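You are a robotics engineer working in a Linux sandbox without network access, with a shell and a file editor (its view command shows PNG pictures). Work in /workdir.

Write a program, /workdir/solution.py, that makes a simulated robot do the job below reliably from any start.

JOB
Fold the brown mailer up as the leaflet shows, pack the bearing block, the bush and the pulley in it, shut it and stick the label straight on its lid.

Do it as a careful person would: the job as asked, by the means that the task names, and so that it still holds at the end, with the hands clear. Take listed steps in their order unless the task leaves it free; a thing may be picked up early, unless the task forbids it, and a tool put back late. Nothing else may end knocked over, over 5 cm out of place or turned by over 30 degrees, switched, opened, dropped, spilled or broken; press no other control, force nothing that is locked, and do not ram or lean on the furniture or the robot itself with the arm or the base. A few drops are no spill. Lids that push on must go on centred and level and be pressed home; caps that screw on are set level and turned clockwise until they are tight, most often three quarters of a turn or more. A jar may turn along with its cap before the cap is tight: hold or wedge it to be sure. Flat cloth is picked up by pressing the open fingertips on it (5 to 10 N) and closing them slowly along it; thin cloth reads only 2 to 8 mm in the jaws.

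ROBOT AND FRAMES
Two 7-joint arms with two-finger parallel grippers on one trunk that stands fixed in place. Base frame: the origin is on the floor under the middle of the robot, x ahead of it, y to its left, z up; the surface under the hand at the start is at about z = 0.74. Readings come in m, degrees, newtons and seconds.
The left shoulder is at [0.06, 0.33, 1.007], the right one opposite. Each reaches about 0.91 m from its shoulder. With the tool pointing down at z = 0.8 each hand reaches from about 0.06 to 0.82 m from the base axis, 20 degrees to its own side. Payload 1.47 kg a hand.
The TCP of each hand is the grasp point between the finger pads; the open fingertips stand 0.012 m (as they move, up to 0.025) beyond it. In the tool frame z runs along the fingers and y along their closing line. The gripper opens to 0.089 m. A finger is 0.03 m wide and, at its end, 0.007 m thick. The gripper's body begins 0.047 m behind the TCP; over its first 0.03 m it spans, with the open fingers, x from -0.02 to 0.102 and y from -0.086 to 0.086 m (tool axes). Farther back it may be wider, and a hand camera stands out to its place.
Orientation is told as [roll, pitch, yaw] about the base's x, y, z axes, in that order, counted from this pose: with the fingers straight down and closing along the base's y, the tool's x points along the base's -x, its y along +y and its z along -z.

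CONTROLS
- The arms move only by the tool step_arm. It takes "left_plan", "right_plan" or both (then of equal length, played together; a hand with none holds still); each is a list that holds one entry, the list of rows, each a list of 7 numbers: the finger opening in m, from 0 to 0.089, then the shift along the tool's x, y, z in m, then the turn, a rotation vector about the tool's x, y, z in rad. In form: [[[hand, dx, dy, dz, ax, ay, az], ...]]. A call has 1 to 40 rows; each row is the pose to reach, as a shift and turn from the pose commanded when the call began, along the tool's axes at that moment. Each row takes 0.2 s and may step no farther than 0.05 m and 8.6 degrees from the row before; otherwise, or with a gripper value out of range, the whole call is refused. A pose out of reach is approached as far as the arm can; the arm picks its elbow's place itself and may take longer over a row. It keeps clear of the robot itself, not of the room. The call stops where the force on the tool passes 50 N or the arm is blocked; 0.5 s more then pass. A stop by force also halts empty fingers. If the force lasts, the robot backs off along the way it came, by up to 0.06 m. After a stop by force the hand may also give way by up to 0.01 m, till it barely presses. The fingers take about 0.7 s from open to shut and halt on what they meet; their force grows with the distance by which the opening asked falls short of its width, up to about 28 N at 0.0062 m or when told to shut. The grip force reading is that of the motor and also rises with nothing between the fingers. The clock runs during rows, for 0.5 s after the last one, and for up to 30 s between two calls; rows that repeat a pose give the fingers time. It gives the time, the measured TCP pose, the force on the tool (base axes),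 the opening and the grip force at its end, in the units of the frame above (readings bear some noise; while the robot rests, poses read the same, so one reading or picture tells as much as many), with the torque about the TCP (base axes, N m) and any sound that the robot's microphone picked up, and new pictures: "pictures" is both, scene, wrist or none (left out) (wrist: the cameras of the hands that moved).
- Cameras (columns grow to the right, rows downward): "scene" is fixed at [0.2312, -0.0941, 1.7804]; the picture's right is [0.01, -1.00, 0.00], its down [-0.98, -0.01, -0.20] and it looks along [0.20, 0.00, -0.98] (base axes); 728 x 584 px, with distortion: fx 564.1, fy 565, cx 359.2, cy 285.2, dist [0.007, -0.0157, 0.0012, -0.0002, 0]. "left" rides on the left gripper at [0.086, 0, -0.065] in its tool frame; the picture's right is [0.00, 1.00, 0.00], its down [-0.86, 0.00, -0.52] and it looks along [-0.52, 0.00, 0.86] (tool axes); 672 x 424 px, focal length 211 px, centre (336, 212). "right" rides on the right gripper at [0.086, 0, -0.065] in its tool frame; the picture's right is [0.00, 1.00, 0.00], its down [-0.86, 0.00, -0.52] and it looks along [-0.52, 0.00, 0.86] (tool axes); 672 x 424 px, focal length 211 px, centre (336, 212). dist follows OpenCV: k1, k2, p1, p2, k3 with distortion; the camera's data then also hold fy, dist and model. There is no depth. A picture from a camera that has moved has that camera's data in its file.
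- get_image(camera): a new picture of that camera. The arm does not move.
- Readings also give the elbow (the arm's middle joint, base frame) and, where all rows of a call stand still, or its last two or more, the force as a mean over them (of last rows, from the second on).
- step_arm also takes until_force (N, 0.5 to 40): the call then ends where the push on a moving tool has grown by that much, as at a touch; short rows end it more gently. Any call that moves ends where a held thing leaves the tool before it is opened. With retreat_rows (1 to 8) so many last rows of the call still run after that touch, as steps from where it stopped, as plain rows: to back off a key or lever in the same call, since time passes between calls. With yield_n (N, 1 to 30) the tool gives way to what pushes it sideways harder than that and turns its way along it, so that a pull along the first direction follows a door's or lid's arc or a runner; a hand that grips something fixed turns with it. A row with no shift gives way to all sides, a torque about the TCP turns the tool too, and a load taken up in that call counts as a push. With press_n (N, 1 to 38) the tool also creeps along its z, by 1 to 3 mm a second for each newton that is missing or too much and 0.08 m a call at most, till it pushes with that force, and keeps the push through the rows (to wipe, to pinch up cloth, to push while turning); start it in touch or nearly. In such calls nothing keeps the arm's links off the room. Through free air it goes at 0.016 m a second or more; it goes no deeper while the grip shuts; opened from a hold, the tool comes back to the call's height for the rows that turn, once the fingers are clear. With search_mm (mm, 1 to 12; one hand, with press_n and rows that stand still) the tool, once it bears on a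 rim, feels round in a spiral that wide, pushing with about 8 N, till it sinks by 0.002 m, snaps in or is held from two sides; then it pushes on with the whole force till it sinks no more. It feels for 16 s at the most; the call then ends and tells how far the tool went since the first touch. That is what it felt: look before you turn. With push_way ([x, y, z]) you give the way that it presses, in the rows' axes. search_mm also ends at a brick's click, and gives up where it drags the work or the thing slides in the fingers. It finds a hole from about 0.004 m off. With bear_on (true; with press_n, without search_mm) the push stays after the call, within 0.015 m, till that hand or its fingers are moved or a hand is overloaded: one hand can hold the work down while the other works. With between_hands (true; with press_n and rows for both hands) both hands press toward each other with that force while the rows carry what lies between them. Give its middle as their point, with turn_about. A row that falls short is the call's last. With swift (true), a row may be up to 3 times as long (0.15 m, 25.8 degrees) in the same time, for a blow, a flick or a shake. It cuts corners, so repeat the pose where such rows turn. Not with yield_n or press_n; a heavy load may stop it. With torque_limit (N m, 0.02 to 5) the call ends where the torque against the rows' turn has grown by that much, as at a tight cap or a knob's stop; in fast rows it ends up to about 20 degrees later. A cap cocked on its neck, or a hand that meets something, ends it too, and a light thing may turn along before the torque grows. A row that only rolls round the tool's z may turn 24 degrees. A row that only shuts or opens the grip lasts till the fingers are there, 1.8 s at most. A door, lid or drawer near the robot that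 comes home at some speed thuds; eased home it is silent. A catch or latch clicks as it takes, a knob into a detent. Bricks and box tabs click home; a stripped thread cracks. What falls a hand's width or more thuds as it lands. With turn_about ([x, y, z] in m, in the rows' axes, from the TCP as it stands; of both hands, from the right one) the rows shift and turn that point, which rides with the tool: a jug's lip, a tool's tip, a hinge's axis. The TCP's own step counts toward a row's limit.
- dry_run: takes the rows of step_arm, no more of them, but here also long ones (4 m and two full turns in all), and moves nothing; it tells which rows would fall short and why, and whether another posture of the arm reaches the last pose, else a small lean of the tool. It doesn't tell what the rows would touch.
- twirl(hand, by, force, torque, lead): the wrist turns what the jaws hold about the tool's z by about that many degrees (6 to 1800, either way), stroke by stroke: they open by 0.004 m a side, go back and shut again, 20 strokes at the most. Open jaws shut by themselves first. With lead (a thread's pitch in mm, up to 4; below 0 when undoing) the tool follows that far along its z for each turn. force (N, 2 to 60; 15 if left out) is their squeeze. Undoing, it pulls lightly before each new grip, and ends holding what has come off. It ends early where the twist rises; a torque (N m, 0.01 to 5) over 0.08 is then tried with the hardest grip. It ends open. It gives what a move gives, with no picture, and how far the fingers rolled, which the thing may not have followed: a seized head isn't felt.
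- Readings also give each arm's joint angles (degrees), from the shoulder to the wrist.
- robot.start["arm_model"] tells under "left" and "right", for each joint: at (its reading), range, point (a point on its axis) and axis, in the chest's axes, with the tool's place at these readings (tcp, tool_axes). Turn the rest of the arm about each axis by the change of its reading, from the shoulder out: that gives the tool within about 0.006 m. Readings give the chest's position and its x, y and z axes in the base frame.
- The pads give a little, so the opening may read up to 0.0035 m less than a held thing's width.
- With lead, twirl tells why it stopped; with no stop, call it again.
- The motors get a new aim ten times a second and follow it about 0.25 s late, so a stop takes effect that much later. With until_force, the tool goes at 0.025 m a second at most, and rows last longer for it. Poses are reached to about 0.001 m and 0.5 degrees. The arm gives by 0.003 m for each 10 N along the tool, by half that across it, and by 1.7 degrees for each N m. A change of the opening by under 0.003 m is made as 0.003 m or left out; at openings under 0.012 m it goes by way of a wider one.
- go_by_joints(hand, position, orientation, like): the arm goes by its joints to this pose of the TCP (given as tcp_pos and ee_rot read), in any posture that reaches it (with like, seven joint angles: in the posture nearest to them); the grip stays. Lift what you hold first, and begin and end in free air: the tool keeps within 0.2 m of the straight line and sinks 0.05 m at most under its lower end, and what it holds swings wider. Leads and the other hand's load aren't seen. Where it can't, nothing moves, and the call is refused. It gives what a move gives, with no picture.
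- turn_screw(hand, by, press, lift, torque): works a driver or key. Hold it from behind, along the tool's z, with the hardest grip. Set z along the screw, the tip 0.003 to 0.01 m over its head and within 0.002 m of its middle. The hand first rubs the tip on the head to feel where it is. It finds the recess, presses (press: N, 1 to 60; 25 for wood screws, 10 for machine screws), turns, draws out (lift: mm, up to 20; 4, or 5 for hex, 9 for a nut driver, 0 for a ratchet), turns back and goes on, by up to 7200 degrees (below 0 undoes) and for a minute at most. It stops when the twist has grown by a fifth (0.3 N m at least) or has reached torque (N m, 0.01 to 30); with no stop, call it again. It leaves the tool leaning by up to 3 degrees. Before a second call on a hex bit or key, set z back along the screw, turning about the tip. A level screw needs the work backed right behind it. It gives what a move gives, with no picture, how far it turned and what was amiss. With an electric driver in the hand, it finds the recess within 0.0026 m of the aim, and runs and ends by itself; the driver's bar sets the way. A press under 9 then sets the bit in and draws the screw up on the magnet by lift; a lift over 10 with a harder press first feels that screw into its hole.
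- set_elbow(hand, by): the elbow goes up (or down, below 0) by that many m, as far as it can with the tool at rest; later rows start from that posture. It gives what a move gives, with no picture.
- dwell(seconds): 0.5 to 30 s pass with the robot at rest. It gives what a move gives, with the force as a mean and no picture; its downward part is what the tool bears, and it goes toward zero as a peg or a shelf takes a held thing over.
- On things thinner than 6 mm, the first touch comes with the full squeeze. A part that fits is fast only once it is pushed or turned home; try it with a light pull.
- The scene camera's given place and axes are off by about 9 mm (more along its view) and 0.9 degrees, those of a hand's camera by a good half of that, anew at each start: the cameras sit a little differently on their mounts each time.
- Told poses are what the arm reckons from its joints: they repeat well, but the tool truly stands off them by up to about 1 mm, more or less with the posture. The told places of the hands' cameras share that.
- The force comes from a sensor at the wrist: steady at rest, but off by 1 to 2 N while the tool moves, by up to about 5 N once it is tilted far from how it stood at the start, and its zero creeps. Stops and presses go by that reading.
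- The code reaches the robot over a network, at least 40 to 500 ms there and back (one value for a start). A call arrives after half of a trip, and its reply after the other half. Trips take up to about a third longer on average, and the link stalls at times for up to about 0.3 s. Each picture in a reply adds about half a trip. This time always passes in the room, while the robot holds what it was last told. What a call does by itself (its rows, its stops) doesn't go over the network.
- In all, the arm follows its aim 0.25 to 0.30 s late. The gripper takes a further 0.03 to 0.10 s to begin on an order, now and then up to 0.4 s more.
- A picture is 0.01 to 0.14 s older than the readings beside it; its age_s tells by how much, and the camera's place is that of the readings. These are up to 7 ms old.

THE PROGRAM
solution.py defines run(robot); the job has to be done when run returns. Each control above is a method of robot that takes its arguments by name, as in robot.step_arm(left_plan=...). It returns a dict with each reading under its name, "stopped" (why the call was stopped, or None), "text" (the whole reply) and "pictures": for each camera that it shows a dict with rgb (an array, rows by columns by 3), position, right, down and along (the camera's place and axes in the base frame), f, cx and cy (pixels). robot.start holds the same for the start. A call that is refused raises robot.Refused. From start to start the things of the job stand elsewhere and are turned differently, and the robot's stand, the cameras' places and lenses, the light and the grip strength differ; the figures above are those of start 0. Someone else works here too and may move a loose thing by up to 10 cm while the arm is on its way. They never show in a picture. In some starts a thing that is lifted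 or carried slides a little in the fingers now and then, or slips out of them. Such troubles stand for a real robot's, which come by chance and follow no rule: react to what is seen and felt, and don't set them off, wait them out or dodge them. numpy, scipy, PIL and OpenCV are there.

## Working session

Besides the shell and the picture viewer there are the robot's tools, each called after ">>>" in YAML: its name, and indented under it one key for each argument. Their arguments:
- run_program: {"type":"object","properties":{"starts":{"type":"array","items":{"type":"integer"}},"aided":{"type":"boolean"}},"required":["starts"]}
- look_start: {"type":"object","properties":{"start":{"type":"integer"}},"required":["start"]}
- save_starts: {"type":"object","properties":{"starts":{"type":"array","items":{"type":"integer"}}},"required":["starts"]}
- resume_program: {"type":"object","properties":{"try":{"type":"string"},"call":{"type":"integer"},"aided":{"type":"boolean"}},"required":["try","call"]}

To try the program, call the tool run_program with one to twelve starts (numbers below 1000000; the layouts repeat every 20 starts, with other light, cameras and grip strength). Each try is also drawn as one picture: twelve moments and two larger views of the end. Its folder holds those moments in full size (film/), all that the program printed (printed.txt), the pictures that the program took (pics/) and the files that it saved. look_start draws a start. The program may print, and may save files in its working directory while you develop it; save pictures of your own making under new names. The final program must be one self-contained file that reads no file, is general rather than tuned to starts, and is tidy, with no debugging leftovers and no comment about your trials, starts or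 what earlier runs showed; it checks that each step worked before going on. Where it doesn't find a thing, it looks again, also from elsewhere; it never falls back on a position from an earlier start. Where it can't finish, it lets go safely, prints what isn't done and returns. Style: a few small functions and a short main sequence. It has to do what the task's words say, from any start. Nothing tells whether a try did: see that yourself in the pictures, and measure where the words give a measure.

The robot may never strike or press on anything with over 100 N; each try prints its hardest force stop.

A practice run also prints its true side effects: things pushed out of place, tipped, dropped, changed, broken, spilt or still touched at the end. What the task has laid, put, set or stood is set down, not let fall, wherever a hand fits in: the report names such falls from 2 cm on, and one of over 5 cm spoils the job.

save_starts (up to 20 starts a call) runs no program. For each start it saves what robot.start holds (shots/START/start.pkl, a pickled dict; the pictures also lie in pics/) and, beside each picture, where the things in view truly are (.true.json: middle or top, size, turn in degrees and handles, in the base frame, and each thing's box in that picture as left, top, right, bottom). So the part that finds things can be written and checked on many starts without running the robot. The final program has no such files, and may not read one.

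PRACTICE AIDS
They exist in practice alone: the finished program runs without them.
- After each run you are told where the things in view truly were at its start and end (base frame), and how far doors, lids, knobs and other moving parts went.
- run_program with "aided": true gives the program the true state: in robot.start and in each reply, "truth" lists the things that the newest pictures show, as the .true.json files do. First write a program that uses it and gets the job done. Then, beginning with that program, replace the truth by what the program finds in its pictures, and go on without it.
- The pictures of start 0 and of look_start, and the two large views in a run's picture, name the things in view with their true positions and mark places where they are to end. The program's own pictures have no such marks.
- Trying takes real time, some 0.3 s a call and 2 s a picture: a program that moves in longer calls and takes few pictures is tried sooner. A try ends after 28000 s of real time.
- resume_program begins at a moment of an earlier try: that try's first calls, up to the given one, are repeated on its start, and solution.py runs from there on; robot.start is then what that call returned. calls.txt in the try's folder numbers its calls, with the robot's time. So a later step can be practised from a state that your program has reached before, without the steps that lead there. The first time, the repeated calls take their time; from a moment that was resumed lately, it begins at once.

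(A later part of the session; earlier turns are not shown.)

```bash
cd /workdir && cat src/c_see.py src/d_place.py
```

```text
# ---------------------------------------------------------------- seeing

PLAN = np.mgrid[120:900:2.0, -720:780:2.0].transpose(1, 2, 0)  # the places that a plan of the table shows
MOUNT = vec(4, 4, 4, 0.5, 0.5, 0.5)  # how far a camera may sit from its told place and axes


def sample(image, pixels, outside=0.0):
    return cv2.remap(image.astype('f4'), pixels.astype('f4'), None, cv2.INTER_LINEAR, borderValue=outside)


class View:
    """A picture of a hand's camera, with its colours counted against that of the table."""

    def __init__(self, hand, picture):
        self.hand, self.focal, self.centre = hand, picture['f'], vec(picture['cx'], picture['cy'])
        self.position = 1000 * vec(*picture['position'])
        self.axes = vec(picture['right'], picture['down'], picture['along'])
        rgb = picture['rgb'].astype('f4')
        if hand.white is None:
            table = sample(rgb, self.pixels(np.insert(PLAN[140:290, 135:610], 2, TABLE, -1))).reshape(-1, 3)
            hand.white = np.median(table[table[:, 2] >= np.percentile(table[:, 2], 60)], 0)
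        self.light = rgb[..., 2] / hand.white[2]
        red, green, blue = np.log(cv2.GaussianBlur(rgb / hand.white, (0, 0), 0.8) + 0.03).transpose(2, 0, 1)
        warm, yellow = red - green, green - blue
        self.card = (warm > 0.03) & (warm < 0.35) & (warm + yellow > 0.2) & (yellow < 0.5)
        self.dark = (red < np.log(0.52)) & (green < np.log(0.6)) & ~self.card
        self.bare = (np.abs([warm, yellow, warm + yellow]).max(0) < 0.2) & ~self.dark
        self.colours = {'blue': (warm + yellow < -0.8) & (yellow < -0.3), 'red': warm > 0.7,
                        'brass': (yellow > 0.55) & (warm > 0.05) & (warm < 0.5)}
        self.clear = ~self.hidden()

    def hidden(self):
        """The pixels that the robot's own hands take up."""
        fingers = self.cover([finger for hand in self.hand.rig.hands for finger in hand.solids()[:2]])
        bodies = self.cover(self.hand.rig.other(self.hand).solids()[2:])
        bodies[int(1.75 * self.centre[1]):] = 1
        return (fingers & self.dark | bodies) > 0

    def pixels(self, points):
        local = ((points - self.position) @ self.axes.T - self.hand.mount[:3]) @ rotation(self.hand.mount[3:], 1)
        return self.centre + self.focal * local[..., :2] / np.maximum(local[..., 2:], 20)

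    def cover(self, solids):
        """The pixels that convex solids, given by their corners, take up."""
        mask = np.zeros(self.light.shape, 'u1')
        for corners in self.pixels(np.asarray(solids)):
            cv2.fillConvexPoly(mask, cv2.convexHull(np.rint(8 * corners).astype('i4')), 1, shift=3)
        return mask

    def outline(self, solids):
        """Points on the silhouette of solids, as weights of their corners, and its normals there."""
        corners = self.pixels(solids)
        ahead = (solids - self.position) @ self.axes[2] > 30
        weights, normals = [np.zeros((0, *ahead.shape))], [np.zeros((0, 2))]
        for index, points in enumerate(corners):
            hull = cv2.convexHull(points.astype('f4'), returnPoints=False).ravel()
            for a, b in zip(hull, np.roll(hull, -1)):
                along = points[b] - points[a]
                count = int(min(np.linalg.norm(along) / 5, 40) * ahead[index, [a, b]].all())
                if count:
                    weights.append(np.zeros((count, *ahead.shape)))
                    weights[-1][:, index, [a, b]] = np.linspace((1, 0), (0, 1), 2 * count + 1)[1::2]
                    normals.append(np.tile(vec(along[1], -along[0]) / np.linalg.norm(along), (count, 1)))
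        weights, normals = np.concatenate(weights).reshape(-1, ahead.size), np.concatenate(normals)
        if not len(normals):
            return weights, normals
        beside = (weights @ corners.reshape(-1, 2))[:, None] + normals[:, None] * vec(2, 5)[:, None]
        free = sample(self.cover(solids) | ~self.clear, beside, 1).max(1) < 0.5
        return weights[free], normals[free]

    def edges(self, thing, reach):
        """Match the silhouette of a thing with the edges that lie within so many pixels of it."""
        solids = thing.solids()
        weights, normals = self.outline(solids)
        points = weights @ self.pixels(solids).reshape(-1, 2)
        if not len(points):
            return weights, normals, points
        offsets = np.arange(-reach - 2.5, reach + 2.6, 0.5)
        across = points[:, None] + normals[:, None] * offsets[:, None]
        light, inside, outside = (sample(image, across) for image in thing.contrast(self))
        rise = cv2.GaussianBlur(light[:, 6:-4] - light[:, 4:-6], (5, 1), 1)
        rows, best = np.arange(len(rise)), np.argmax(rise * inside[:, :-10] * outside[:, 10:], 1)
        before, peak, after = (rise[rows, np.clip(best + step, 0, rise.shape[1] - 1)] for step in (-1, 0, 1))
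        found = (peak > 0.06) & (peak > np.maximum(before, after)) & (inside[rows, best] * outside[rows, best + 10] > 0.5)
        offset = offsets[best + 5] + 0.25 * (after - before) / np.maximum(2 * peak - before - after, 1e-6)
        return weights[found], normals[found], (points + normals * offset[:, None])[found]


def look(*hands):
    return [View(hand, hand.rig.robot.get_image(camera=hand.name)['pictures'][hand.name]) for hand in hands]


def fit_edges(thing, views, spread, hands=()):
    """Move a thing, and the cameras of these hands, till its silhouette lies on the pictures' edges.

    The spread tells how far each number of its pose may be off. Gives the share of each view's silhouette that fits.
    """
    states = [thing.pose] + [hand.mount for hand in hands]
    expected, spread = np.concatenate([thing.pose] + [0 * MOUNT] * len(hands)), np.concatenate([spread] + [MOUNT] * len(hands))
    free = spread > 0

    def misses(change):
        values = expected.copy()
        values[free] += change * spread[free]
        for state, part in zip(states, np.split(values, np.cumsum([len(state) for state in states]))):
            state[:] = part
        solids = thing.solids()
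        return [((weights @ view.pixels(solids).reshape(-1, 2) - targets) * normals).sum(1)
                for view, (weights, normals, targets) in zip(views, matches)]

    change = (np.concatenate(states) - expected)[free] / spread[free]
    for reach in (8, 6, 4, 2.5):
        matches = [view.edges(thing, reach) for view in views]
        change = least_squares(lambda c: np.concatenate([*misses(c), c]), change, loss='cauchy', f_scale=reach / 4, max_nfev=12).x
    return [(abs(miss) < 1).sum() / max(len(view.outline(thing.solids())[0]), 25) for view, miss in zip(views, misses(change))]


def plan_of(views, z, pick):
    """How many of the views show something at each place of the plan, as a share, at height z."""
    shown, seen = 0, 1e-3
    for view in views:
        pixels = view.pixels(np.insert(PLAN, 2, TABLE + z, -1))
        shown, seen = shown + sample(pick(view) & view.clear, pixels), seen + sample(view.clear, pixels)
    return shown / seen


def find_edge(views):
    """How far ahead the table begins."""
    table = plan_of(views, 0, lambda view: view.bare | view.card)[:200, 260:460]
    return PLAN[np.argmax(np.cumsum(0.4 - table.mean(1))), 0, 0]


def find_part(views, name, z=8.0):
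    """The frame of a part with y along its length, or None."""
    plan = plan_of(views, z, lambda view: view.colours[PARTS[name][0]]) > 0.4
    ground = plan_of(views, z, lambda view: view.bare | view.card)
    found = []
    for contour in cv2.findContours(plan.astype('u1'), cv2.RETR_EXTERNAL, cv2.CHAIN_APPROX_NONE)[0]:
        column, row = contour[:, 0].T
        middle, (width, length), angle = cv2.minAreaRect(PLAN[row, column].astype('f4'))
        around = ground[max(row.min() - 8, 0):row.max() + 8, max(column.min() - 8, 0):column.max() + 8]
        if 12 < min(width, length) and 24 < max(width, length) < 100 and around.mean() > 0.35:
            found.append((width * length, Frame(*middle, 90 + wrap(angle + 90 * (width > length) - 90, 180))))
    return max(found, key=lambda item: item[0])[1] if found else None


# ---------------------------------------------------------------- the mailer and the label

EAR = [(95, 57.5), (145, 57.5), (145, 99), (121, 113.5), (95, 113.5)]
PANELS = {  # what each hangs on, where its crease lies, and its corners where x > 0
    'base': (None, (0, 54), [(98.3, -54), (98.3, 54)]),
    'front wall': ('base', (0, -54), [(95, -54), (95, -117)]),
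    'back wall': ('base', (0, 54), [(95, 54), (95, 117)]),
    'lid': ('back wall', (0, 117), [(87, 117), (87, 221.5)]),
    'tuck': ('lid', (0, 221.5), [(82, 221.5), (82, 259), (76, 273), (62, 279)]),
    'front ear': ('front wall', (95, 0), [(x, -y) for x, y in EAR]),
    'back ear': ('back wall', (95, 0), EAR),
    'outer wall': ('base', (98.3, 0), [(98.3, -55), (161.4, -55), (161.4, 55), (98.3, 55)]),
    'ridge': ('outer wall', (161.4, 0), [(161.4, -55), (168.3, -55), (168.3, 55), (161.4, 55)]),
    'inner wall': ('ridge', (168.3, 0), [(168.3, -51), (229.5, -48), (229.5, 48), (168.3, 51)]),
    'wing': ('lid', (87, 0), [(87, 120), (105, 125), (120, 138), (133, 155), (140, 172), (140, 197), (87, 215)]),
}
FLAPS = [(name, side) for name, panel in PANELS.items() for side in ((1, -1) if panel[1][0] else (0,))]
BASE, FRONT, BACK, LID, TUCK = FLAPS[:5]
ROLL = vec((0, 0, 0), (0, 0, 20), (20, 0, 20), (42, 5, 40), (50, 10, 65), (51, 36, 75), (90, 90, 90))  # stages of a side flap


def side_flaps(side):
    return [(name, side) for name in ('outer wall', 'ridge', 'inner wall')]


def places(flaps):
    """Where the angles of these flaps stand in the mailer's pose."""
    return [3 + FLAPS.index(flap) for flap in flaps]


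def slab(name, side):
    """The corners of a panel of the flat blank, counted from the middle of the card's thickness."""
    corners = vec(*PANELS[name][2])
    corners = corners * (-side, 1) if side else np.r_[corners, corners * (-1, 1)]
    return vec(*[(x, y, z) for x, y in np.resize(corners, (8, 2)) for z in (-1.5, 1.5)])


class Mailer(Frame):
    """Its pose goes on with the angle of each flap; a flap is a panel's name and the side of the hand beside it."""
    slabs = [slab(*flap) for flap in FLAPS]

    def __init__(self, x, y, yaw):
        super().__init__(x, y, yaw, *[0] * len(FLAPS))
        self.loose = set()  # the flaps that are bent but not locked

    def __getitem__(self, flap):
        return self.pose[3 + FLAPS.index(flap)]

    def solids(self):
        placed = {(None, 0): (rotation((0, 0, 1), self.yaw), self.point(0, 0, 1.5))}
        for (name, side), angle in zip(FLAPS, self.pose[3:]):
            parent, (x, y), _ = PANELS[name]
            axes, origin = placed.get((parent, side)) or placed[parent, 0]
            crease = vec(-side * x, y, 0)
            fold = rotation((np.sign(y), side, 0), angle)
            placed[name, side] = axes @ fold, origin + axes @ (crease - fold @ crease)
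        return vec(*[corners @ placed[flap][0].T + placed[flap][1] for flap, corners in zip(FLAPS, self.slabs)])

    def contrast(self, view):
        """What rises from inside the silhouette to outside, what shows inside and what outside."""
        return view.light, view.card | view.dark, view.bare

    def search(self, views, indices, choices):
        """Take the values for these numbers of the pose at which it best covers the card in the views."""
        gains = [np.where(view.card, 1, np.where(view.dark, -0.1, -1)).astype('f4') * view.clear for view in views]
        expected = self.pose[indices]

        def gain(values):
            self.pose[indices] = values
            solids = self.solids()
            covers = [view.cover(solids) for view in views]
            covered = sum(cv2.mean(image, cover)[0] * cv2.countNonZero(cover) for image, cover in zip(gains, covers))
            return covered - 2 * np.abs(values - expected).sum()

        gain(max(choices, key=gain))

    def seek(self, views, span, turn):
        """Search so far round its present place, and then in ever finer steps."""
        for step in (48, 24, 12, 6, 3):
            shifts, turns = (step * np.arange(-count, count + 1) for count in (span // step, 4 * turn // step))
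            self.search(views, [0, 1, 2], [self.pose[:3] + (x, y, a / 4) for x in shifts for y in shifts for a in turns])
            span, turn = step, step / 4

    def scan(self, views, flap):
        """Search for the angle of a flap. With a bent back crease, the blank may rock over onto its lid."""
        angles = range(0, 125, 4)
        if flap == BACK:
            self.search(views, places([BASE, BACK]), [vec(0, a) for a in angles] + [vec(-a, a) for a in angles[2:12]])
        elif flap[0] == 'outer wall':
            self.search(views, places(side_flaps(flap[1])), np.linspace(ROLL[:-1], ROLL[1:], 4).reshape(-1, 3))
        else:
            self.search(views, places([flap]), [vec(a) for a in angles])

    def locate(self, views, worked=(), turn=36):
        """Find it anew, with the angles of the flaps just worked on. Tells whether it is clearly seen."""
        before = self.pose.copy()
        for flap in worked:
            self.scan(views, flap)
        self.seek(views, 144, turn)
        for flap in worked:
            self.scan(views, flap)
        seen = max(fit_edges(self, views, vec(10, 10, 4, *[6 * (flap in self.loose) for flap in FLAPS]))) > 0.25
        if not seen:
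            self.pose[:] = before
        return seen

    def bent(self, flaps, angle):
        """Note the angle at which flaps should now stand."""
        self.loose.update(flaps)
        self.pose[places(flaps)] = angle

    def locked(self, flaps):
        self.bent(flaps, 90)
        self.loose.difference_update(flaps)


class Label(Frame):
    """The label lying level at a height, with y toward its foot."""

    def __init__(self, x, y, yaw, z):
        super().__init__(x, y, yaw)
        self.z = z

    def solids(self):
        return vec([self.point(x, y, self.z) for x in (-45, 45) for y in (-33, 33)])

    def contrast(self, view):
        return -view.light, view.bare, view.card | view.dark


def find_label(views, edge):
    """The label on its feeder, known by the feeder's dark top behind it, or None."""
    dark = (plan_of(views, 75, lambda view: view.dark) * (PLAN[..., 0] > edge + 20))[:, :380].astype('f4')
    found = []
    for yaw in range(40, 141, 4):
        x, y = turned(np.mgrid[-150:151:2, -150:151:2].transpose(1, 2, 0), -yaw).transpose(2, 0, 1)
        label, top = (abs(x) < 45) & (abs(y) < 33), (abs(x) < 60) & (abs(y + 54) < 54)
        around = (abs(x) < 75) & (abs(y + 40) < 85) & ~top & ~label
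        pattern = sum(weight * area / area.sum() for weight, area in ((1, top & ~label), (-0.6, label), (-0.6, around)))
        _, likeness, _, (column, row) = cv2.minMaxLoc(cv2.matchTemplate(dark, pattern.astype('f4'), cv2.TM_CCORR))
        found.append((likeness, *PLAN[row + 75, column + 75], yaw))
    likeness, *pose = max(found)
    label = Label(*pose, 75.5)
    return label if likeness > 0.5 and max(fit_edges(label, views, vec(9, 9, 5))) > 0.3 else None


# ---------------------------------------------------------------- trying a step till it has worked

def above(x, y):
    """A frame square to the robot, as near to this place as both hands easily come."""
    return Frame(np.clip(x, 400, 550), np.clip(y, -100, 150), 90)


def hover(hand, box, turn=OUTWARD, z=170):
    return above(*box.origin).stance(hand, 200, -20, z, turn, opening=89)


def stand_back(rig, box, turn=OUTWARD):
    """Take both hands off the mailer, the one that bears least first, to where they see it."""
    for hand in sorted(rig.hands, key=lambda hand: hand.force()[2]):
        if hand.stance[2] < TABLE + 100:
            hand.back_off()
    rig.together({hand: np.r_[hover(hand, box, turn)[:6], hand.stance[6]] for hand in rig.hands},
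                 {hand: hover(hand, box, turn) for hand in rig.hands})
    for hand in rig.hands:
        if hand.astray():
            with suppress(Trouble):
                hand.jump(hand.stance)
        hand.tare()


def inspect(rig, box, worked=()):
    """Stand back and find the mailer, from other places and in a wider search if need be."""
    for turn, search in ((OUTWARD, 36), (AHEAD, 36), (OUTWARD, 180), (AHEAD, 180)):
        try:
            stand_back(rig, box, turn)
        except Trouble as trouble:
            print(f'stand back: {trouble}')
            continue
        if box.locate(look(*rig.hands), worked, search):
            return
    raise Trouble('lost sight of the mailer')


def insist(rig, box, what, work, flaps, done, tries=5):
    """Do some work on these flaps and look at the outcome, until it is done."""
    for _ in range(tries):
        try:
            work()
        except Trouble as trouble:
            print(f'{what}: {trouble}')
        inspect(rig, box, flaps)
        if done():
            return
    raise Trouble(f'could not {what}')


def moved(box, *hands, worked=()):
    """Look at the mailer again. Tells whether it no longer lies where it was seen."""
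    before = box.pose[:3].copy()
    box.locate(look(*hands), worked)
    return np.linalg.norm((box.pose[:3] - before) * (1, 1, 2)) > 7


def confirm(box, *hands, worked=()):
    if moved(box, *hands, worked=worked):
        raise Trouble('the mailer has moved')


# ---------------------------------------------------------------- finding the things

HUB = (0.0, 37.0)  # middle of the smallest circle round the blank


def survey(rig):
    """Find the blank, and true the hands' cameras on it."""
    views = [View(hand, rig.reply['pictures'][hand.name]) for hand in rig.hands]
    box = Mailer(500, 0, 0)
    box.seek(views, 200, 180)
    for height in (210, 260, 190):
        middle = above(*box.point(*HUB)[:2])
        for turn in (AHEAD, OUTWARD):
            rig.together({hand: middle.stance(hand, 150, 0, height, turn, opening=89) for hand in rig.hands})
            views += look(*rig.hands)
        box.seek(views[-4:], 200, 180)
        if min(fit_edges(box, views, np.r_[20, 20, 5, box.pose[3:]], rig.hands)) > 0.6:
            return box, views
        views = []
    raise Trouble('could not find the mailer')


def scout(hand, what, find):
    """Look for a thing from several places over the hand's side of the table."""
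    for x, y, turn in ((450, 330, AHEAD), (560, 250, AHEAD), (420, 430, INWARD), (480, 330, OUTWARD), (450, 220, INWARD)):
        hand.go(hand.shifted(z=TABLE + 260 - hand.stance[2]), Frame(x, 0, 90).stance(hand, y, 0, 260, turn, opening=89), rest=2)
        found = find(look(hand))
        if found:
            return found
    raise Trouble(f'could not find the {what}')


# ---------------------------------------------------------------- bringing the blank into place

def course(box, goal, pivot):
    """Small steps that take the blank to the pivot, turn it there and take it on to the goal."""
    turn = wrap(goal.yaw - box.yaw)
    marks = [np.r_[box.point(*HUB)[:2], 0]] + [np.r_[pivot, 0], np.r_[pivot, turn]] * int(abs(turn) > 15)
    marks.append(np.r_[goal.point(*HUB)[:2], turn])
    steps = [marks[0]]
    for start, end in zip(marks, marks[1:]):
        steps += list(np.linspace(start, end, int(np.linalg.norm((end - start) * (1, 1, 3)) / 9) + 2)[1:])
    return [Mailer(*(step[:2] - turned(HUB, box.yaw + step[2])), box.yaw + step[2]) for step in steps]


def drag(rig, box, place):
    """Press a hand on the middle of the blank and draw it toward a place."""
    def stance(xy, z, force=0):
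        return hand.pushing(Frame(*xy, 90).stance(hand, 0, 0, z, AHEAD, opening=40), force)

    hub = box.point(*HUB)[:2]
    hand, other = sorted(rig.hands, key=lambda hand: hand.side * hub[1])
    other.go(hover(other, Frame(*min(hub, place, key=lambda xy: other.side * xy[1]), 90), z=200))
    hand.go(stance(hub, 130), stance(hub, 14), rest=1)
    confirm(box, other)
    hand.go((stance(hub, 3, 10), 5), (stance(place, 3, 10), 12), rest=1)
    box.pose[:2] += 0.8 * (place - hub)


def slide(rig, box, steps, pivot, edge):
    """Take the blank along its course as far as one grip allows.

    The closed hands stand in opposite corners between an ear and a side flap, lower where these hang over the table's edge.
    """
    way = np.copysign(1, steps[-1].yaw - box.yaw)
    flip = 180 * (abs(wrap(box.yaw - 90 - 20 * way)) > 90)

    def corners(step, gap=0.0, z=0.5):
        frame = Frame(*step.origin, step.yaw + flip)
        stances = {hand: frame.stance(hand, 154 + gap, hand.side * way * (72 + gap), z, AHEAD, (-12, 0)) for hand in rig.hands}
        return {hand: stance - vec(0, 0, np.interp(edge - stance[0], (30, 80), (0, 3)), 0, 0, 0, 0) for hand, stance in stances.items()}

    def at_ease(step):
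        leans = [np.hypot(*stance[4:6]) for stance in corners(step).values()]
        return max(leans) < 17 and way * wrap(step.yaw + flip - 90) < 118

    steps = list(takewhile(at_ease, steps))
    if len(steps) < 2:
        return drag(rig, box, pivot)
    rig.together(corners(box, 12, 130), corners(box, 12, 14))
    confirm(box, *rig.hands)
    rig.together((corners(box, 12), 4), (corners(box), 4), *[corners(step) for step in steps + steps[-1:] * 3], corners(steps[-1], 4, 3))
    box.pose[:3] = steps[-1].pose[:3]


def make_room(rig, parts, steps, views):
    """Set aside the parts that lie in the way of the blank or of the hands round it."""
    taken = [step.solids()[..., :2].reshape(-1, 2) for step in steps]
    taken.append([steps[-1].point(270, y)[:2] for y in (-170, 140)])
    hull = cv2.convexHull(np.concatenate(taken).astype('f4'))
    bare = cv2.erode((plan_of(views, 0, lambda view: view.bare) > 0.5).astype('u1'), np.ones((55, 55)))
    spots = [spot for spot in PLAN[::5, ::5][bare[::5, ::5] > 0] if spot[0] < 640 and spot[1] > steps[-1].origin[1]
             and cv2.pointPolygonTest(hull, tuple(spot), True) < -70]
    for name, part in parts.items():
        if cv2.pointPolygonTest(hull, tuple(part.origin), True) > -55:
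            def cost(spot):
                nearest = min(np.linalg.norm(spot - other.origin) for other in parts.values() if other is not part)
                return np.linalg.norm(spot - part.origin) + 20 * max(105 - nearest, 0)

            if spots:
                set_aside(rig.left, parts, name, Frame(*min(spots, key=cost), 90))


def prepare(rig):
    """Find everything and bring the blank before the robot, lid toward it, with room to work."""
    box, views = survey(rig)
    edge = find_edge(views[-2:])
    label = find_label(views, edge) or scout(rig.right, 'label', lambda views: find_label(views, edge))
    parts = {name: find_part(views, name) or scout(rig.left, name, lambda views: find_part(views, name)) for name in PARTS}
    feeder_side = max(label.point(x, y)[1] for x in (-60, 60) for y in (33, -110))
    goal = Frame(np.clip(470, edge + 125, edge + 245), max(feeder_side + 320, -10), 90)
    pivot = vec(np.clip(420, edge + 70, edge + 205), max(feeder_side + 270, 0))
    make_room(rig, parts, course(box, goal, pivot), views)
    insist(rig, box, 'slide the blank into place', lambda: slide(rig, box, course(box, goal, pivot), pivot, edge), [],
           lambda: np.abs(goal.local(box.origin)).max() < 15 and abs(wrap(box.yaw - goal.yaw)) < 4, tries=8)
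    return box, parts, label, edge
```

```bash
cd /workdir && cat src/f_pack.py src/g_lid.py src/h_label.py src/i_main.py; cat mk2.sh mk3.sh; cat dev/hook.py
```

```text
# ---------------------------------------------------------------- handling the parts

PARTS = {  # colour, width in the jaws, where along it they grip, their place in the mailer and their lean there
    'bearing block': ('blue', 38, -9, (50, -6), (-9, -5)),
    'bush': ('brass', 31, 0, (0, 23), (0, -18)),
    'pulley': ('red', 49, 0, (-45, -9), (9, -3)),
}
GRIP_HEIGHT = 4.5


def grip_frame(parts, name):
    """The frame to grip a part in: across the block, and for a round part clear of its neighbours."""
    part = parts[name]
    if name == 'bearing block':
        return part

    def room(frame):
        return min(75, *[np.linalg.norm(frame.point(x, 0)[:2] - other.origin)
                         for x in (-45, 45) for other in parts.values() if other is not part])

    return max((Frame(*part.origin, yaw) for yaw in (90, 60, 120, 30, 150, 0)), key=room)


def pick(hand, parts, name):
    """Find a part where it now lies, grip it and lift it clear of the others."""
    _, width, along, _, lean = PARTS[name]

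    def stance(z, opening=width + 30):
        return grip_frame(parts, name).stance(hand, 0, along, z, AHEAD, (0, lean[1]), opening)

    for _ in range(7):
        hand.go(hand.shifted(z=max(0, TABLE + 120 - hand.stance[2])), stance(120, 89), rest=2)
        expected = parts[name]
        parts[name] = find_part(look(hand), name) or scout(hand, name, lambda views: find_part(views, name))
        if np.linalg.norm(parts[name].origin - expected.origin) > 20:
            continue
        hand.go(stance(60), stance(26), rest=1)
        if hand.go(stance(GRIP_HEIGHT), step=6, until_force=5):
            continue
        hand.go(hand.shifted(opening=width - 9))
        if hand.holds():
            hand.go(hand.shifted(z=30), step=15, rest=1)
        if hand.holds():
            return
        hand.go(hand.shifted(opening=width + 30))
    raise Trouble(f'could not pick up the {name}')


def set_down(hand, stance):
    """Lower what the hand holds until it touches, and let go; stance(z, opening) is the way down."""
    hand.go(stance(GRIP_HEIGHT + 14, hand.stance[6]), step=20, rest=1)
    if not hand.holds():
        raise Trouble('it slipped out')
    hand.go(stance(GRIP_HEIGHT - 2, hand.stance[6]), step=4, until_force=3)
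    hand.go(hand.shifted(opening=hand.opening() + 7))
    hand.go(stance(60, hand.stance[6]), stance(100, hand.stance[6]))


def set_on_table(hand, name, spot, height):
    """Carry a part at this height to a spot on the table and set it down."""
    _, _, along, _, lean = PARTS[name]

    def stance(z, opening):
        return spot.stance(hand, 0, along, z, AHEAD, (0, lean[1]), opening)

    hand.go(hand.shifted(z=max(0, TABLE + height - hand.stance[2])), stance(height, hand.stance[6]), step=30)
    set_down(hand, stance)


def set_aside(hand, parts, name, spot):
    for _ in range(4):
        pick(hand, parts, name)
        try:
            set_on_table(hand, name, spot, 30)
            parts[name] = spot
            return
        except Trouble as trouble:
            print(f'set the {name} aside: {trouble}')
            if hand.holds():
                return set_on_table(hand, name, grip_frame(parts, name), 30)
            parts[name] = Frame(*(parts[name].origin + spot.origin) / 2, 90)
    raise Trouble(f'could not set the {name} aside')


def packed(rig, box, parts, name):
    """Look into the mailer for a part."""
    rig.left.go(box.stance(rig.left, 60, -30, 170, OUTWARD, opening=89), rest=2)
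    part = find_part(look(*rig.hands), name, 14)
    parts[name] = part or parts[name]
    return part is not None and (np.abs(box.local(part.origin)) < (85, 50)).all()


def pack_part(rig, box, parts, name):
    hand = rig.left
    _, width, _, (x, y), lean = PARTS[name]

    def stance(z, opening):
        return box.stance(hand, x + lean[0] * z / 114, y - max(z - 75, 0), z + 3, AHEAD, lean, opening)

    def work():
        hand.go(hover(hand, box, AHEAD, 140))
        pick(hand, parts, name)
        try:
            hand.go(*[box.stance(hand, 175, y - 25, z, AHEAD, (0, lean[1]), width - 9) for z in (35, 85)], step=30)
            for _ in range(3):
                hand.go(stance(80, width - 9), step=30, rest=1)
                if not moved(box, rig.right):
                    break
            set_down(hand, stance)
        finally:
            if hand.holds():
                set_on_table(hand, name, grip_frame(parts, name), 85)

    insist(rig, box, f'pack the {name}', work, [], lambda: packed(rig, box, parts, name), tries=7)


def pack(rig, box, parts):
    for name in PARTS:
        pack_part(rig, box, parts, name)
    for name in PARTS:
        if not packed(rig, box, parts, name):
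            pack_part(rig, box, parts, name)


# ---------------------------------------------------------------- shutting the lid

def hold_top(hand, box):
    """Hold the mailer down by the top of a side wall, clear of the lid and its wings."""
    def stance(z, force=0):
        return hand.pushing(box.padded(hand, 96.5, z, 24, 40, -1), force)

    hand.go(box.stance(hand, 200, 0, 150, AHEAD, (20, 0), 24), box.stance(hand, 150, 0, 110, AHEAD, (40, 0), 24), stance(76), rest=1)
    hand.go(stance(66), stance(65.5, 20), step=5, rest=2)
    confirm(box, hand.rig.other(hand))


def bend_tuck(hand, box):
    """Take the tuck between the fingers from the side and turn it forward about its crease."""
    def stance(angle, x=62, opening=5):
        cos, sin = heading(angle)
        return box.centred(hand, x, 52 - 33 * sin, 169 + 33 * cos, INWARD + angle, (90, 0), opening)

    hand.go(hover(hand, box, INWARD, 220), stance(0, 150, 36), stance(0, 62, 36), stance(0), rest=2)
    hand.go(*[stance(angle) for angle in np.linspace(0, 120, 16)[1:]], rest=2)
    hand.go(*[stance(angle) for angle in np.linspace(120, 63, 5)[1:]], stance(63, 62, 24), stance(63, 170, 24))


def bend_wing(hand, box):
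    """Push the wing round from behind and pinch it flat against the lid."""
    def stance(angle, out=0.0, behind=0.0):
        cos, sin = heading(angle)
        pad = 52.5 - 40 * sin + 1.5 * cos + np.interp(angle, (0, 40, 80, 100, 150, 180), (13, 8, 7, 0, 0, 2))
        opening = np.interp(angle, (100, 150, 180), (56, 27, 0))
        return box.centred(hand, 93 + 40 * cos + 1.5 * sin + out, pad + opening / 2 + behind, 108 + out / 2, INWARD, (60, 0), opening)

    hand.go(hover(hand, box, INWARD, 200), stance(0, 60, 12), stance(0, 0, 12), rest=1)
    hand.go(*[stance(angle) for angle in np.linspace(0, 180, 21)], step=12, rest=2)
    hand.go(*[stance(angle) for angle in (150, 130, 110, 90, 75)], stance(75, 70), step=25)


def on_lid(lid, along, under):
    """Where (y, z) a point of the lid is, counted from its crease, when it is shut by this angle."""
    cos, sin = heading(lid)
    return vec(54 - along * sin - under * cos, 64.5 + along * cos - under * sin)


def close_lid(hand, box):
    """Bring the lid down with one finger, pinch the tuck in behind the front wall with the other and press it home."""
    def behind(lid, lean, opening, up=0.0):
        y, z = on_lid(lid, 76.5, -1.5 - up) + opening / 2 * heading(lean) * (-1, 1)
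        return box.centred(hand, 0, y, z, OUTWARD, (0, lean), opening)

    def pinch(lid, tuck):
        cos, sin = heading(tuck)
        gap = on_lid(lid, 104.5 + 30 * cos + 1.5 * sin, 30 * sin - 1.5 * cos) - on_lid(lid, 76.5, -1.5)
        return behind(lid, np.degrees(np.arctan2(gap[1], -gap[0])), np.linalg.norm(gap))

    start = behind(np.clip(box[LID] - 5, 0, 45), 20, 89, 8)
    hand.go(hover(hand, box, OUTWARD, 245), start + vec(0, 0, 90, 0, 0, 0, 0), start, rest=1)
    for ways in ([behind(lid, 20, 89) for lid in np.linspace(np.clip(box[LID] - 5, 0, 45), 50, 6)],
                 [behind(50, 20, 60)] + [pinch(50, tuck) for tuck in (60, 75, 90, 102, 112)],
                 [pinch(56, 112), pinch(62, 111), pinch(67, 107)],
                 [behind(68, 10, 50), behind(75, 20, 45, 1), behind(82, 20, 45, 2)],
                 [behind(90, 20, 45, 2), behind(93, 20, 45, 2)]):
        hand.go(*ways, step=10, rest=2)
    hand.go(behind(90, 20, 45, 60), step=20)


def shut(rig, box):
    def bend(hand, flap, work, angle, least):
        def step():
            hold_top(rig.other(hand), box)
            box.bent([flap], angle)
            work(hand, box)

        insist(rig, box, f'bend the {flap[0]}', step, [flap], lambda: box[flap] >= least)

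    def close():
        hold_top(rig.right, box)
        close_lid(rig.left, box)
        box.bent([LID, TUCK], 90)

    bend(rig.right, TUCK, bend_tuck, 60, 40)
    for hand in (rig.right, rig.left):
        bend(hand, ('wing', hand.side), bend_wing, 93, 78)
    insist(rig, box, 'shut the lid', close, [LID, TUCK], lambda: box[LID] > 85 and box[TUCK] > 80)
    box.locked(list(box.loose))


# ---------------------------------------------------------------- the label

LID_TOP = 65.5
LABEL_PLACE = 18.5  # along the mailer
PINCH = (25.0, 27.5)  # where the fingertips take the label: toward the hand's side, and toward its foot
LABEL_LEAN = 55.0


def label_hand(rig, label):
    """The hand whose wrist is most at ease at its end of the label."""
    def strain(hand):
        return abs(np.linalg.norm(label.point(-hand.side * 246, 28, 247) - np.r_[hand.shoulder, 1007]) - 480)

    return min(rig.hands, key=strain)


def take_label(rig, label, edge):
    """Pinch the label by the corner that stands out over the feeder, and peel it off."""
    def stance(x, z, opening=0, y=PINCH[1]):
        return label.centred(hand, x, y, z, AHEAD, (LABEL_LEAN, 0), opening)

    rig.right.go(label.stance(rig.right, 0, 10, 190, AHEAD, opening=89), rest=2)
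    label = find_label(look(rig.right), edge) or scout(rig.right, 'label', lambda views: find_label(views, edge))
    hand = label_hand(rig, label)
    if hand is rig.left:
        rig.right.go(label.stance(rig.right, 200, 0, 200, OUTWARD, opening=89))
    hand.go(stance(70, 190, 30), stance(70, 82, 30), (stance(PINCH[0], 75, 30), 12), rest=2)
    hand.go(stance(PINCH[0], 75, 12), stance(PINCH[0], 82, 6), step=3, rest=1)
    hand.go(stance(PINCH[0], 82))
    hand.go((stance(PINCH[0], 90), 3), (stance(PINCH[0], 110, 0, 35), 5), (stance(PINCH[0], 170, 0, 35), 15))
    return hand


def lay_label(hand, box):
    """Land the label's far edge on the lid, pin it with the other hand and lay the rest down."""
    other = hand.rig.other(hand)
    middle = -hand.side * LABEL_PLACE

    def arc(angle, out=0.0, opening=0):
        x, z = vec(middle - 45, LID_TOP) + 68 * heading(angle)
        return box.centred(hand, x + out, PINCH[1], z + out / 5, AHEAD, (LABEL_LEAN, 0), opening)

    def pin(z):
        return box.stance(other, 33 - middle, 0, z, AHEAD, (10, 0))

    other.go(box.stance(other, 150, -20, 170, AHEAD, opening=89))
    hand.go(arc(55) + vec(0, 0, 50, 0, 0, 0, 0), step=20, rest=1)
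    hand.go(arc(55), step=10, rest=2)
    look(other)
    hand.go(arc(40), arc(28), arc(18), step=4, rest=1)
    other.go(pin(130), pin(LID_TOP + 12), rest=1)
    other.go(pin(LID_TOP - 6), step=3, until_force=6)
    other.go(other.shifted(z=-2), step=2)
    hand.go(arc(8), step=4, rest=1)
    hand.go(arc(9, 0, 10), rest=1)
    hand.go(arc(9, 20, 10), arc(9, 40, 10), step=4)
    hand.go(box.stance(hand, 150, 0, 140, AHEAD, (LABEL_LEAN, 0), 10), hover(hand, box))
    other.back_off()


def press_label(hand, box):
    """Press the label on all over."""
    for x in (33, 16, 0, -16, -33):
        for y in (-16, 16):
            def stance(z):
                return box.stance(hand, x - hand.side * LABEL_PLACE, y, z, AHEAD)

            hand.go(stance(LID_TOP + 12), rest=1)
            hand.go(stance(LID_TOP - 6), step=3, until_force=6)
            hand.go(stance(LID_TOP + 12))


def stick_label(rig, box, label, edge):
    hand = take_label(rig, label, edge)
    lay_label(hand, box)
    rig.right.go(hover(rig.right, box))
    press_label(rig.left, box)
    inspect(rig, box)


# ---------------------------------------------------------------- the job

def let_go(rig):
    """Take both hands off whatever they touch and lift them clear."""
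    for hand in rig.hands:
        with suppress(Trouble):
            hand.back_off()
            hand.go(hand.shifted(z=max(0, TABLE + 200 - hand.stance[2])))


def run(robot):
    rig = Rig(robot)
    undone = ['fold the mailer', 'pack the parts', 'shut the lid', 'stick the label on']
    try:
        box, parts, label, edge = prepare(rig)
        fold(rig, box)
        undone.pop(0)
        pack(rig, box, parts)
        undone.pop(0)
        shut(rig, box)
        undone.pop(0)
        stick_label(rig, box, label, edge)
        print('The mailer is folded, packed, shut and labelled.')
    except Trouble as trouble:
        let_go(rig)
        print(f'Gave up: {trouble}. Not done: {", ".join(undone)}.')
#!/bin/bash
cd /workdir; cat src/*.py dev/hook.py "$@" > solution.py; python3 -m py_compile solution.py && echo ok; date +%T
#!/bin/bash
# usage: mk3.sh NNN_startS CALL [extra files]
cd /workdir; r=runs/$1; n=$2; shift; shift
python3 - $r $n > /tmp/res.py <<'P'
import base64,sys,pickle,os
r,n=sys.argv[1],int(sys.argv[2])
f='%s/s%03d.pkl'%(r,n)
if os.path.exists(f): b=open(f,'rb').read()
else:
    S=pickle.load(open(r+'/states.pkl','rb')); b=pickle.dumps(dict(S[max(k for k in S if k<=n)],n=n))
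print('import base64; AIDED = True; RESUME = pickle.loads(base64.b64decode(%r))' % base64.b64encode(b))
P
./mk2.sh /tmp/res.py "$@"


# ================================================================ development hooks
import sys, pickle, traceback
np.set_printoptions(precision=1, suppress=True, linewidth=200)
TRUTH, LOG, DEV = {}, open('log.txt', 'w'), {'n': 0, 'box': None, 'help': True}
def log(*a): print(*a, file=LOG, flush=True)
def say(*a): print(*a); log(*a)
def note(o):
    for t in o.get('truth') or []: TRUTH[t['name']] = dict(t, stamp=o.get('time', DEV['rig'].reply['time']), n=DEV['n'])
def true_frame():
    m = TRUTH['brown mailer']; y = [m['yaw']]
    for n, t in TRUTH.items():
        if n.endswith(('front wall', 'back wall', 'outer wall')) and t['n'] == m['n']:
            y.append(m['yaw'] + wrap(np.degrees(np.arctan2(t['axis'][1], t['axis'][0])) - m['yaw'], 90))
    return Frame(*(1000 * vec(*m['centre'][:2])), float(np.mean(y[1:] or y)))
def true_name(flap):
    return 'brown mailer ' + {0: '', 1: 'left ', -1: 'right '}[flap[1]] + {'ridge': 'wall top', 'tuck': 'tuck flap', 'wing': 'lid wing'}.get(flap[0], flap[0])
def short(flap): return ''.join(w[0] for w in flap[0].split()) + {0: '', 1: 'R', -1: 'L'}[flap[1]]
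def true_angles(recent=2):
    return {f: TRUTH[true_name(f)]['now'] for f in FLAPS if true_name(f) in TRUTH and 'now' in TRUTH[true_name(f)] and TRUTH[true_name(f)]['n'] >= DEV['n'] - recent}
def wall_angles():
    out = {}
    for wall, ear, way in ((FRONT, 'front ear', -1), (BACK, 'back ear', 1)):
        for side in (1, -1):
            t = TRUTH.get(true_name((ear, side)))
            if t and t['n'] >= DEV['n'] - 2:
                c = 1000 * vec(*t['centre']); y = way * true_frame().local(c[:2])[1] - 54; z = c[2] - TABLE - 1.5
                out[wall] = np.degrees(np.arctan2(z, y) - np.arctan2(24 * np.sin(np.radians(t['now'])), 31))
    return out
def where():
    names = [f.name for f in traceback.extract_stack()][::-1]
    return '<'.join([n for n in names if n not in ('where', 'go', 'play', 'together', 'call', '<lambda>', '<listcomp>', 'work', 'step', 'locate_', 'moved', 'insist', 'insist_', 'wrapped')][:2])
class Spy:
    def __init__(self, robot): self.robot, self.start, self.Refused = robot, robot.start, robot.Refused
    def __getattr__(self, name):
        def call(**kw):
            o = getattr(self.robot, name)(**kw); DEV['n'] += 1; note(o)
            if name == 'get_image': DEV.setdefault('pics', []).append(DEV['n'])
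            return o
        return call
STATES = {}
def state():
    rig, box = DEV['rig'], DEV['box']; parts, label, edge = DEV['things']
    return dict(k=DEV['k'], n=DEV['n'], pose=box.pose.copy(), loose=set(box.loose), clicks=rig.clicks, hands=[(h.mount.copy(), h.white, h.stance.copy(), h.zero.copy()) for h in rig.hands],
                parts={n: p.pose.copy() for n, p in parts.items()}, label=label.pose.copy(), edge=edge, truth=dict(TRUTH))
def keep():
    if 'things' in DEV: STATES[DEV['n']] = state()
def restore(rig, box):
    box.pose[:] = RESUME['pose']; box.loose = set(RESUME['loose']); DEV['n'] = RESUME['n']; rig.clicks = RESUME['clicks']
    for h, (mount, white, stance, zero) in zip(rig.hands, RESUME['hands']): h.mount, h.white, h.stance, h.zero = mount, white, stance, zero
_play = Rig.play
def play(self, plans, **kw):
    try: return _play(self, plans, **kw)
    finally:
        o = self.reply; box = DEV['box']; keep()
        extra = [e for e in o['text'].split('chest axes')[1].split('\n')[1:] if e.strip() and not e.startswith(('pictures', 'truth', 'stops so far')) and 'joints allow' not in e and 'as much as was asked' not in e]
        for h in plans:
            m = h.measured(); F = h.force(); s = vec(-h.side, 1); b = box or Frame(0, 0, 0); q = o[h.name + '_joint angles']
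            log('%d t=%.0f %s %s tip %s %.1f err %s F %s %.1f op %.1f q3 %.0f q7 %.0f' % (DEV['n'], o['time'], where(), h.name[0], (b.local(m[:2]) * s), m[2] - TABLE, np.r_[turned((m - h.stance)[:2], -b.yaw) * s, (m - h.stance)[2]], turned(F[:2], -b.yaw) * s, F[2], h.opening(), q[2], q[6]), ' | '.join(extra)[:200])
Rig.play = play
def dump(views, tag, **more):
    rig = DEV['rig']
    pickle.dump(dict(views=[dict(hand=v.hand.name, pic=v.raw, stances=v.stances, openings=v.openings) for v in views], truth=dict(TRUTH), n=DEV['n'], tag=tag,
                     mounts=[h.mount.copy() for h in rig.hands], whites=[h.white for h in rig.hands], **more), open('v%03d.pkl' % DEV['n'], 'wb'))
_init = View.__init__
def init(self, hand, picture):
    _init(self, hand, picture)
    self.raw = dict({k: v for k, v in picture.items() if k != 'rgb'}, png=cv2.imencode('.png', picture['rgb'])[1].tobytes())
    self.stances = [h.stance.copy() for h in hand.rig.hands]; self.openings = [h.opening() for h in hand.rig.hands]
View.__init__ = init
_fit = fit_edges
def fit_edges(thing, views, spread, hands=()):
    DEV['share'] = r = _fit(thing, views, spread, hands)
    if hands:
        dump(views, 'survey', pose=thing.pose.copy()); DEV['box'] = thing
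        if TRUTH: t = true_frame(); say('survey err', thing.origin - t.origin, '%.1f' % wrap(thing.yaw - t.yaw), np.round(r, 2).tolist(), *[h.mount for h in hands])
    return r
_locate = Mailer.locate
def locate_(self, views, worked=(), turn=36):
    dump(views, where(), pose=self.pose.copy(), loose=set(self.loose), worked=list(worked))
    seen = _locate(self, views, worked, turn); fail = not seen
    line = '%d t=%.0f LOOK %s %s' % (DEV['n'], DEV['rig'].reply['time'], where(), np.round(DEV['share'], 2).tolist())
    if not TRUTH:
        (log if seen else say)(line, self.pose)
        return seen
    t = true_frame(); A = {**wall_angles(), **true_angles()}; err = np.r_[t.local(self.origin), wrap(self.yaw - t.yaw)]
    bad = fail or TRUTH['brown mailer']['tilt'] < 5 and np.abs(err[:2]).max() > 2.5 or abs(err[2]) > 1.3 or any(abs(self[f] - A[f]) > 10 for f in worked if f in A)
    (say if bad else log)(line, 'BAD' if bad else '', 'at', t.pose, 'tilt', TRUTH['brown mailer']['tilt'], 'err', err, ' '.join('%s=%.0f/%.0f' % (short(f), self[f], A.get(f, -99)) for f in FLAPS if f in self.loose or abs(A.get(f, self[f]) - self[f]) > 3))
    return seen
Mailer.locate = locate_
_find_part = find_part
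def find_part(views, name, z=8.0):
    f = _find_part(views, name, z); dump(views, 'part', name=name, z=z)
    if name in TRUTH:
        t = TRUTH[name]; c = 1000 * vec(*t['centre'])
        log('%d PART %s %s true %s tilt %s' % (DEV['n'], where(), name, c, t['tilt']), 'inbox', DEV['box'].local(c[:2]), 'err', None if f is None else np.r_[f.origin - c[:2], wrap(f.yaw - t['yaw'] - 90, 180)])
    return f
_find_label = find_label
def find_label(views, edge):
    f = _find_label(views, edge); dump(views, 'label', edge=edge)
    if 'label' in TRUTH:
        t = TRUTH['label']; c = 1000 * vec(*t['centre'])
        log('%d LABEL edge %.0f true %s' % (DEV['n'], edge, c), np.round(DEV['share'], 2).tolist(), 'err', None if f is None else np.r_[f.origin - c[:2], wrap(f.yaw - t['yaw'], 180)])
    return f
_insist = insist
RESUME = None
DEV['k'] = 0
def insist(rig, box, what, *rest, **kw):
    DEV['k'] += 1
    if RESUME and DEV['k'] < RESUME['k']: return
    if RESUME and DEV['k'] == RESUME['k']: restore(rig, box)
    DEV.setdefault('steps', []).append('%s@%d' % (what.split()[-2][:3] + what.split()[-1][:4], DEV['n']))
    log('=====', what, DEV['n'])
    keep()
    return _insist(rig, box, what, *rest, **kw)
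_prepare = prepare
def prepare(rig):
    if RESUME:
        DEV['k'] = 1; DEV['box'] = Mailer(0, 0, 0)
        r = DEV['box'], {n: Frame(*p) for n, p in RESUME['parts'].items()}, Label(*RESUME['label'], 75.5), RESUME['edge']
        if rig.reply.get('truth') is not None or AIDED: TRUTH.update(RESUME['truth'])
    else: r = _prepare(rig)
    DEV['things'] = r[1:]
    return r
_Rig = Rig.__init__
def rig_init(self, robot):
    DEV['rig'] = self; _Rig(self, robot); note(robot.start)
Rig.__init__ = rig_init
def peek(tag, cams=('scene', 'left', 'right')):
    for c in cams: DEV['rig'].robot.get_image(camera=c)
    A = {**wall_angles(), **true_angles(len(cams) - 1)}
    say('   %d %s' % (DEV['n'], tag), ' '.join('%s=%.1f' % (short(f), a) for f, a in A.items() if abs(a) > 6), 'box', true_frame().pose, 'clicks', DEV['rig'].clicks)
_run = run
def report():
    pickle.dump(STATES, open('states.pkl', 'wb'))
    say('steps', ' '.join(DEV.get('steps', [])), 'end@%d' % DEV['n'])
    if TRUTH and 'label' in TRUTH:
        b = true_frame(); t = TRUTH['label']
        say('label', b.local(1000 * vec(*t['centre'][:2])), 'yaw %.0f' % wrap(t['yaw'] - b.yaw, 180), t['foot_top_z'])
def run(robot):
    try:
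        if 'experiment' in globals():
            rig = Rig(Spy(robot)); box, parts, label, edge = prepare(rig); restore(rig, box); DEV['k'] = RESUME['k']
            experiment(rig, box, parts, label, edge)
        else: _run(Spy(robot))
    except Exception: say(''.join(traceback.format_exc().splitlines(True)[-5:]))
    report()
def tab(side):
    A = true_angles(); a, b, c = [A.get(f, np.nan) for f in side_flaps(side)]
    p = vec(98.3, 1.5) + 63.1 * heading(a) + 6.9 * heading(a + b) + 64.1 * heading(a + b + c)
    return 'angles %.1f %.1f %.1f tab x %.2f z %.2f' % (a, b, c, *p)
```

```bash
cd /workdir && cat dev/x12.py dev/x13.py; ls runs | tail -20; cat runs/107_start27/printed.txt | head -60; ls start0 start0/pics; ls
```

```text
def experiment(rig, box, parts, label, edge):
    global RESUME
    RESUME = None
    D = globals()['draw_walls']
    def draw(hand, box):
        D(hand, box); peek('drawn z %.1f F %s' % (hand.measured()[2] - TABLE, hand.force()))
    globals()['draw_walls'] = draw
    try:
        close_side(rig, box, rig.left, first=True)
        peek('first')
        close_side(rig, box, rig.right, first=False)
        peek('second')
    except Trouble as t: say(t)
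def experiment(rig, box, parts, label, edge):
    hand, holder = rig.left, rig.right
    def stance(gap, z, force=0, tilt=0):
        s = box.centred(hand, 95 + 0.73 * tilt, 18, z + 8, AHEAD, (-tilt, -32), gap)
        return hand.pushing(s, force)
    def work(*ways, step=6, show=True):
        hand.go(*[stance(*way) for way in ways], step=step, rest=2)
        if show:
            rig.robot.get_image(camera='left')
            say(DEV['n'], ways[-1], 'x %.1f z %.1f op %.1f grip %.1f F %s' % (box.local(hand.measured()[:2])[0], hand.measured()[2] - TABLE, hand.opening(), rig.reply['left_gripper_force'], hand.force()), tab(-1), rig.clicks)
    work((18, 17), show=False)
    work((10, 16))
    work((10, 12, 8), (10, 10, 18), step=1.5)
    work((15, 10, 18))
    for tilt in (3, 5, 7, 9, 4, 0):
        work((15, 10, 18, tilt), step=0.2)
        if rig.clicks: break
    work((12, 10, 24), step=1.5)
093_start0
094_start0
095_start22
095_start23
095_start25
095_start27
095_start28
095_start29
096_start27
097_start27
098_start27
099_start27
100_start27
101_start27
102_start27
103_start27
104_start27
105_start27
106_start27
107_start27
161 (10, 16) x 95.6 z 24.1 op 10.4 grip 1.7 F [-0.1  1.   1. ] angles 90.3 60.0 118.1 tab x 90.19 z 3.94 0
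163 (10, 10, 18) x 95.7 z 18.7 op 10.8 grip 2.3 F [-1.7  2.3 22.9] angles 89.9 69.2 109.0 tab x 89.84 z 3.00 0
165 (15, 10, 18) x 95.4 z 18.1 op 14.8 grip 0.3 F [-1.5  1.1 21.2] angles 89.9 69.5 106.4 tab x 87.26 z 3.10 0
167 (15, 10, 18, 3) x 96.6 z 18.4 op 16.6 grip 3.6 F [-3.   1.3 22.1] angles 89.9 69.4 106.7 tab x 87.48 z 3.10 0
169 (15, 10, 18, 5) x 98.3 z 18.7 op 15.8 grip 2.9 F [-2.2  1.9 22.6] angles 89.9 69.3 109.4 tab x 90.39 z 2.97 0
171 (15, 10, 18, 7) x 99.9 z 18.7 op 16.6 grip 4.1 F [-2.8  1.6 24.8] angles 90.0 69.4 110.6 tab x 91.84 z 2.93 0
173 (15, 10, 18, 9) x 100.3 z 18.9 op 17.3 grip 6.0 F [-2.4  1.1 24.4] angles 90.0 69.3 110.7 tab x 91.85 z 2.94 0
175 (15, 10, 18, 4) x 97.2 z 18.7 op 14.8 grip 0.7 F [ 1.2 -0.3 21. ] angles 89.9 69.4 108.7 tab x 89.72 z 2.98 0
177 (15, 10, 18, 0) x 93.5 z 18.4 op 14.8 grip 1.0 F [-1.3 -1.1 21.7] angles 89.8 69.9 108.1 tab x 89.59 z 2.94 0
179 (12, 10, 24) x 94.1 z 18.1 op 13.7 grip 3.9 F [-0.  -0.3 26.9] angles 89.8 69.9 107.9 tab x 89.36 z 2.95 0
steps  end@179
label [-417.1   68.5] yaw 20 [0.815, 0.816]
start0:
pics

start0/pics:
000_left.json
000_left.png
000_right.json
000_right.png
000_scene.json
000_scene.png
__pycache__
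dev
ed.py
geo.py
mk.sh
mk2.sh
mk3.sh
mont.py
old
pics
rect.py
runs
shots
solution.py
src
start0
t1.py
t2.py
t3.py
t4.py
t5.py
t6.py
tab.py
```

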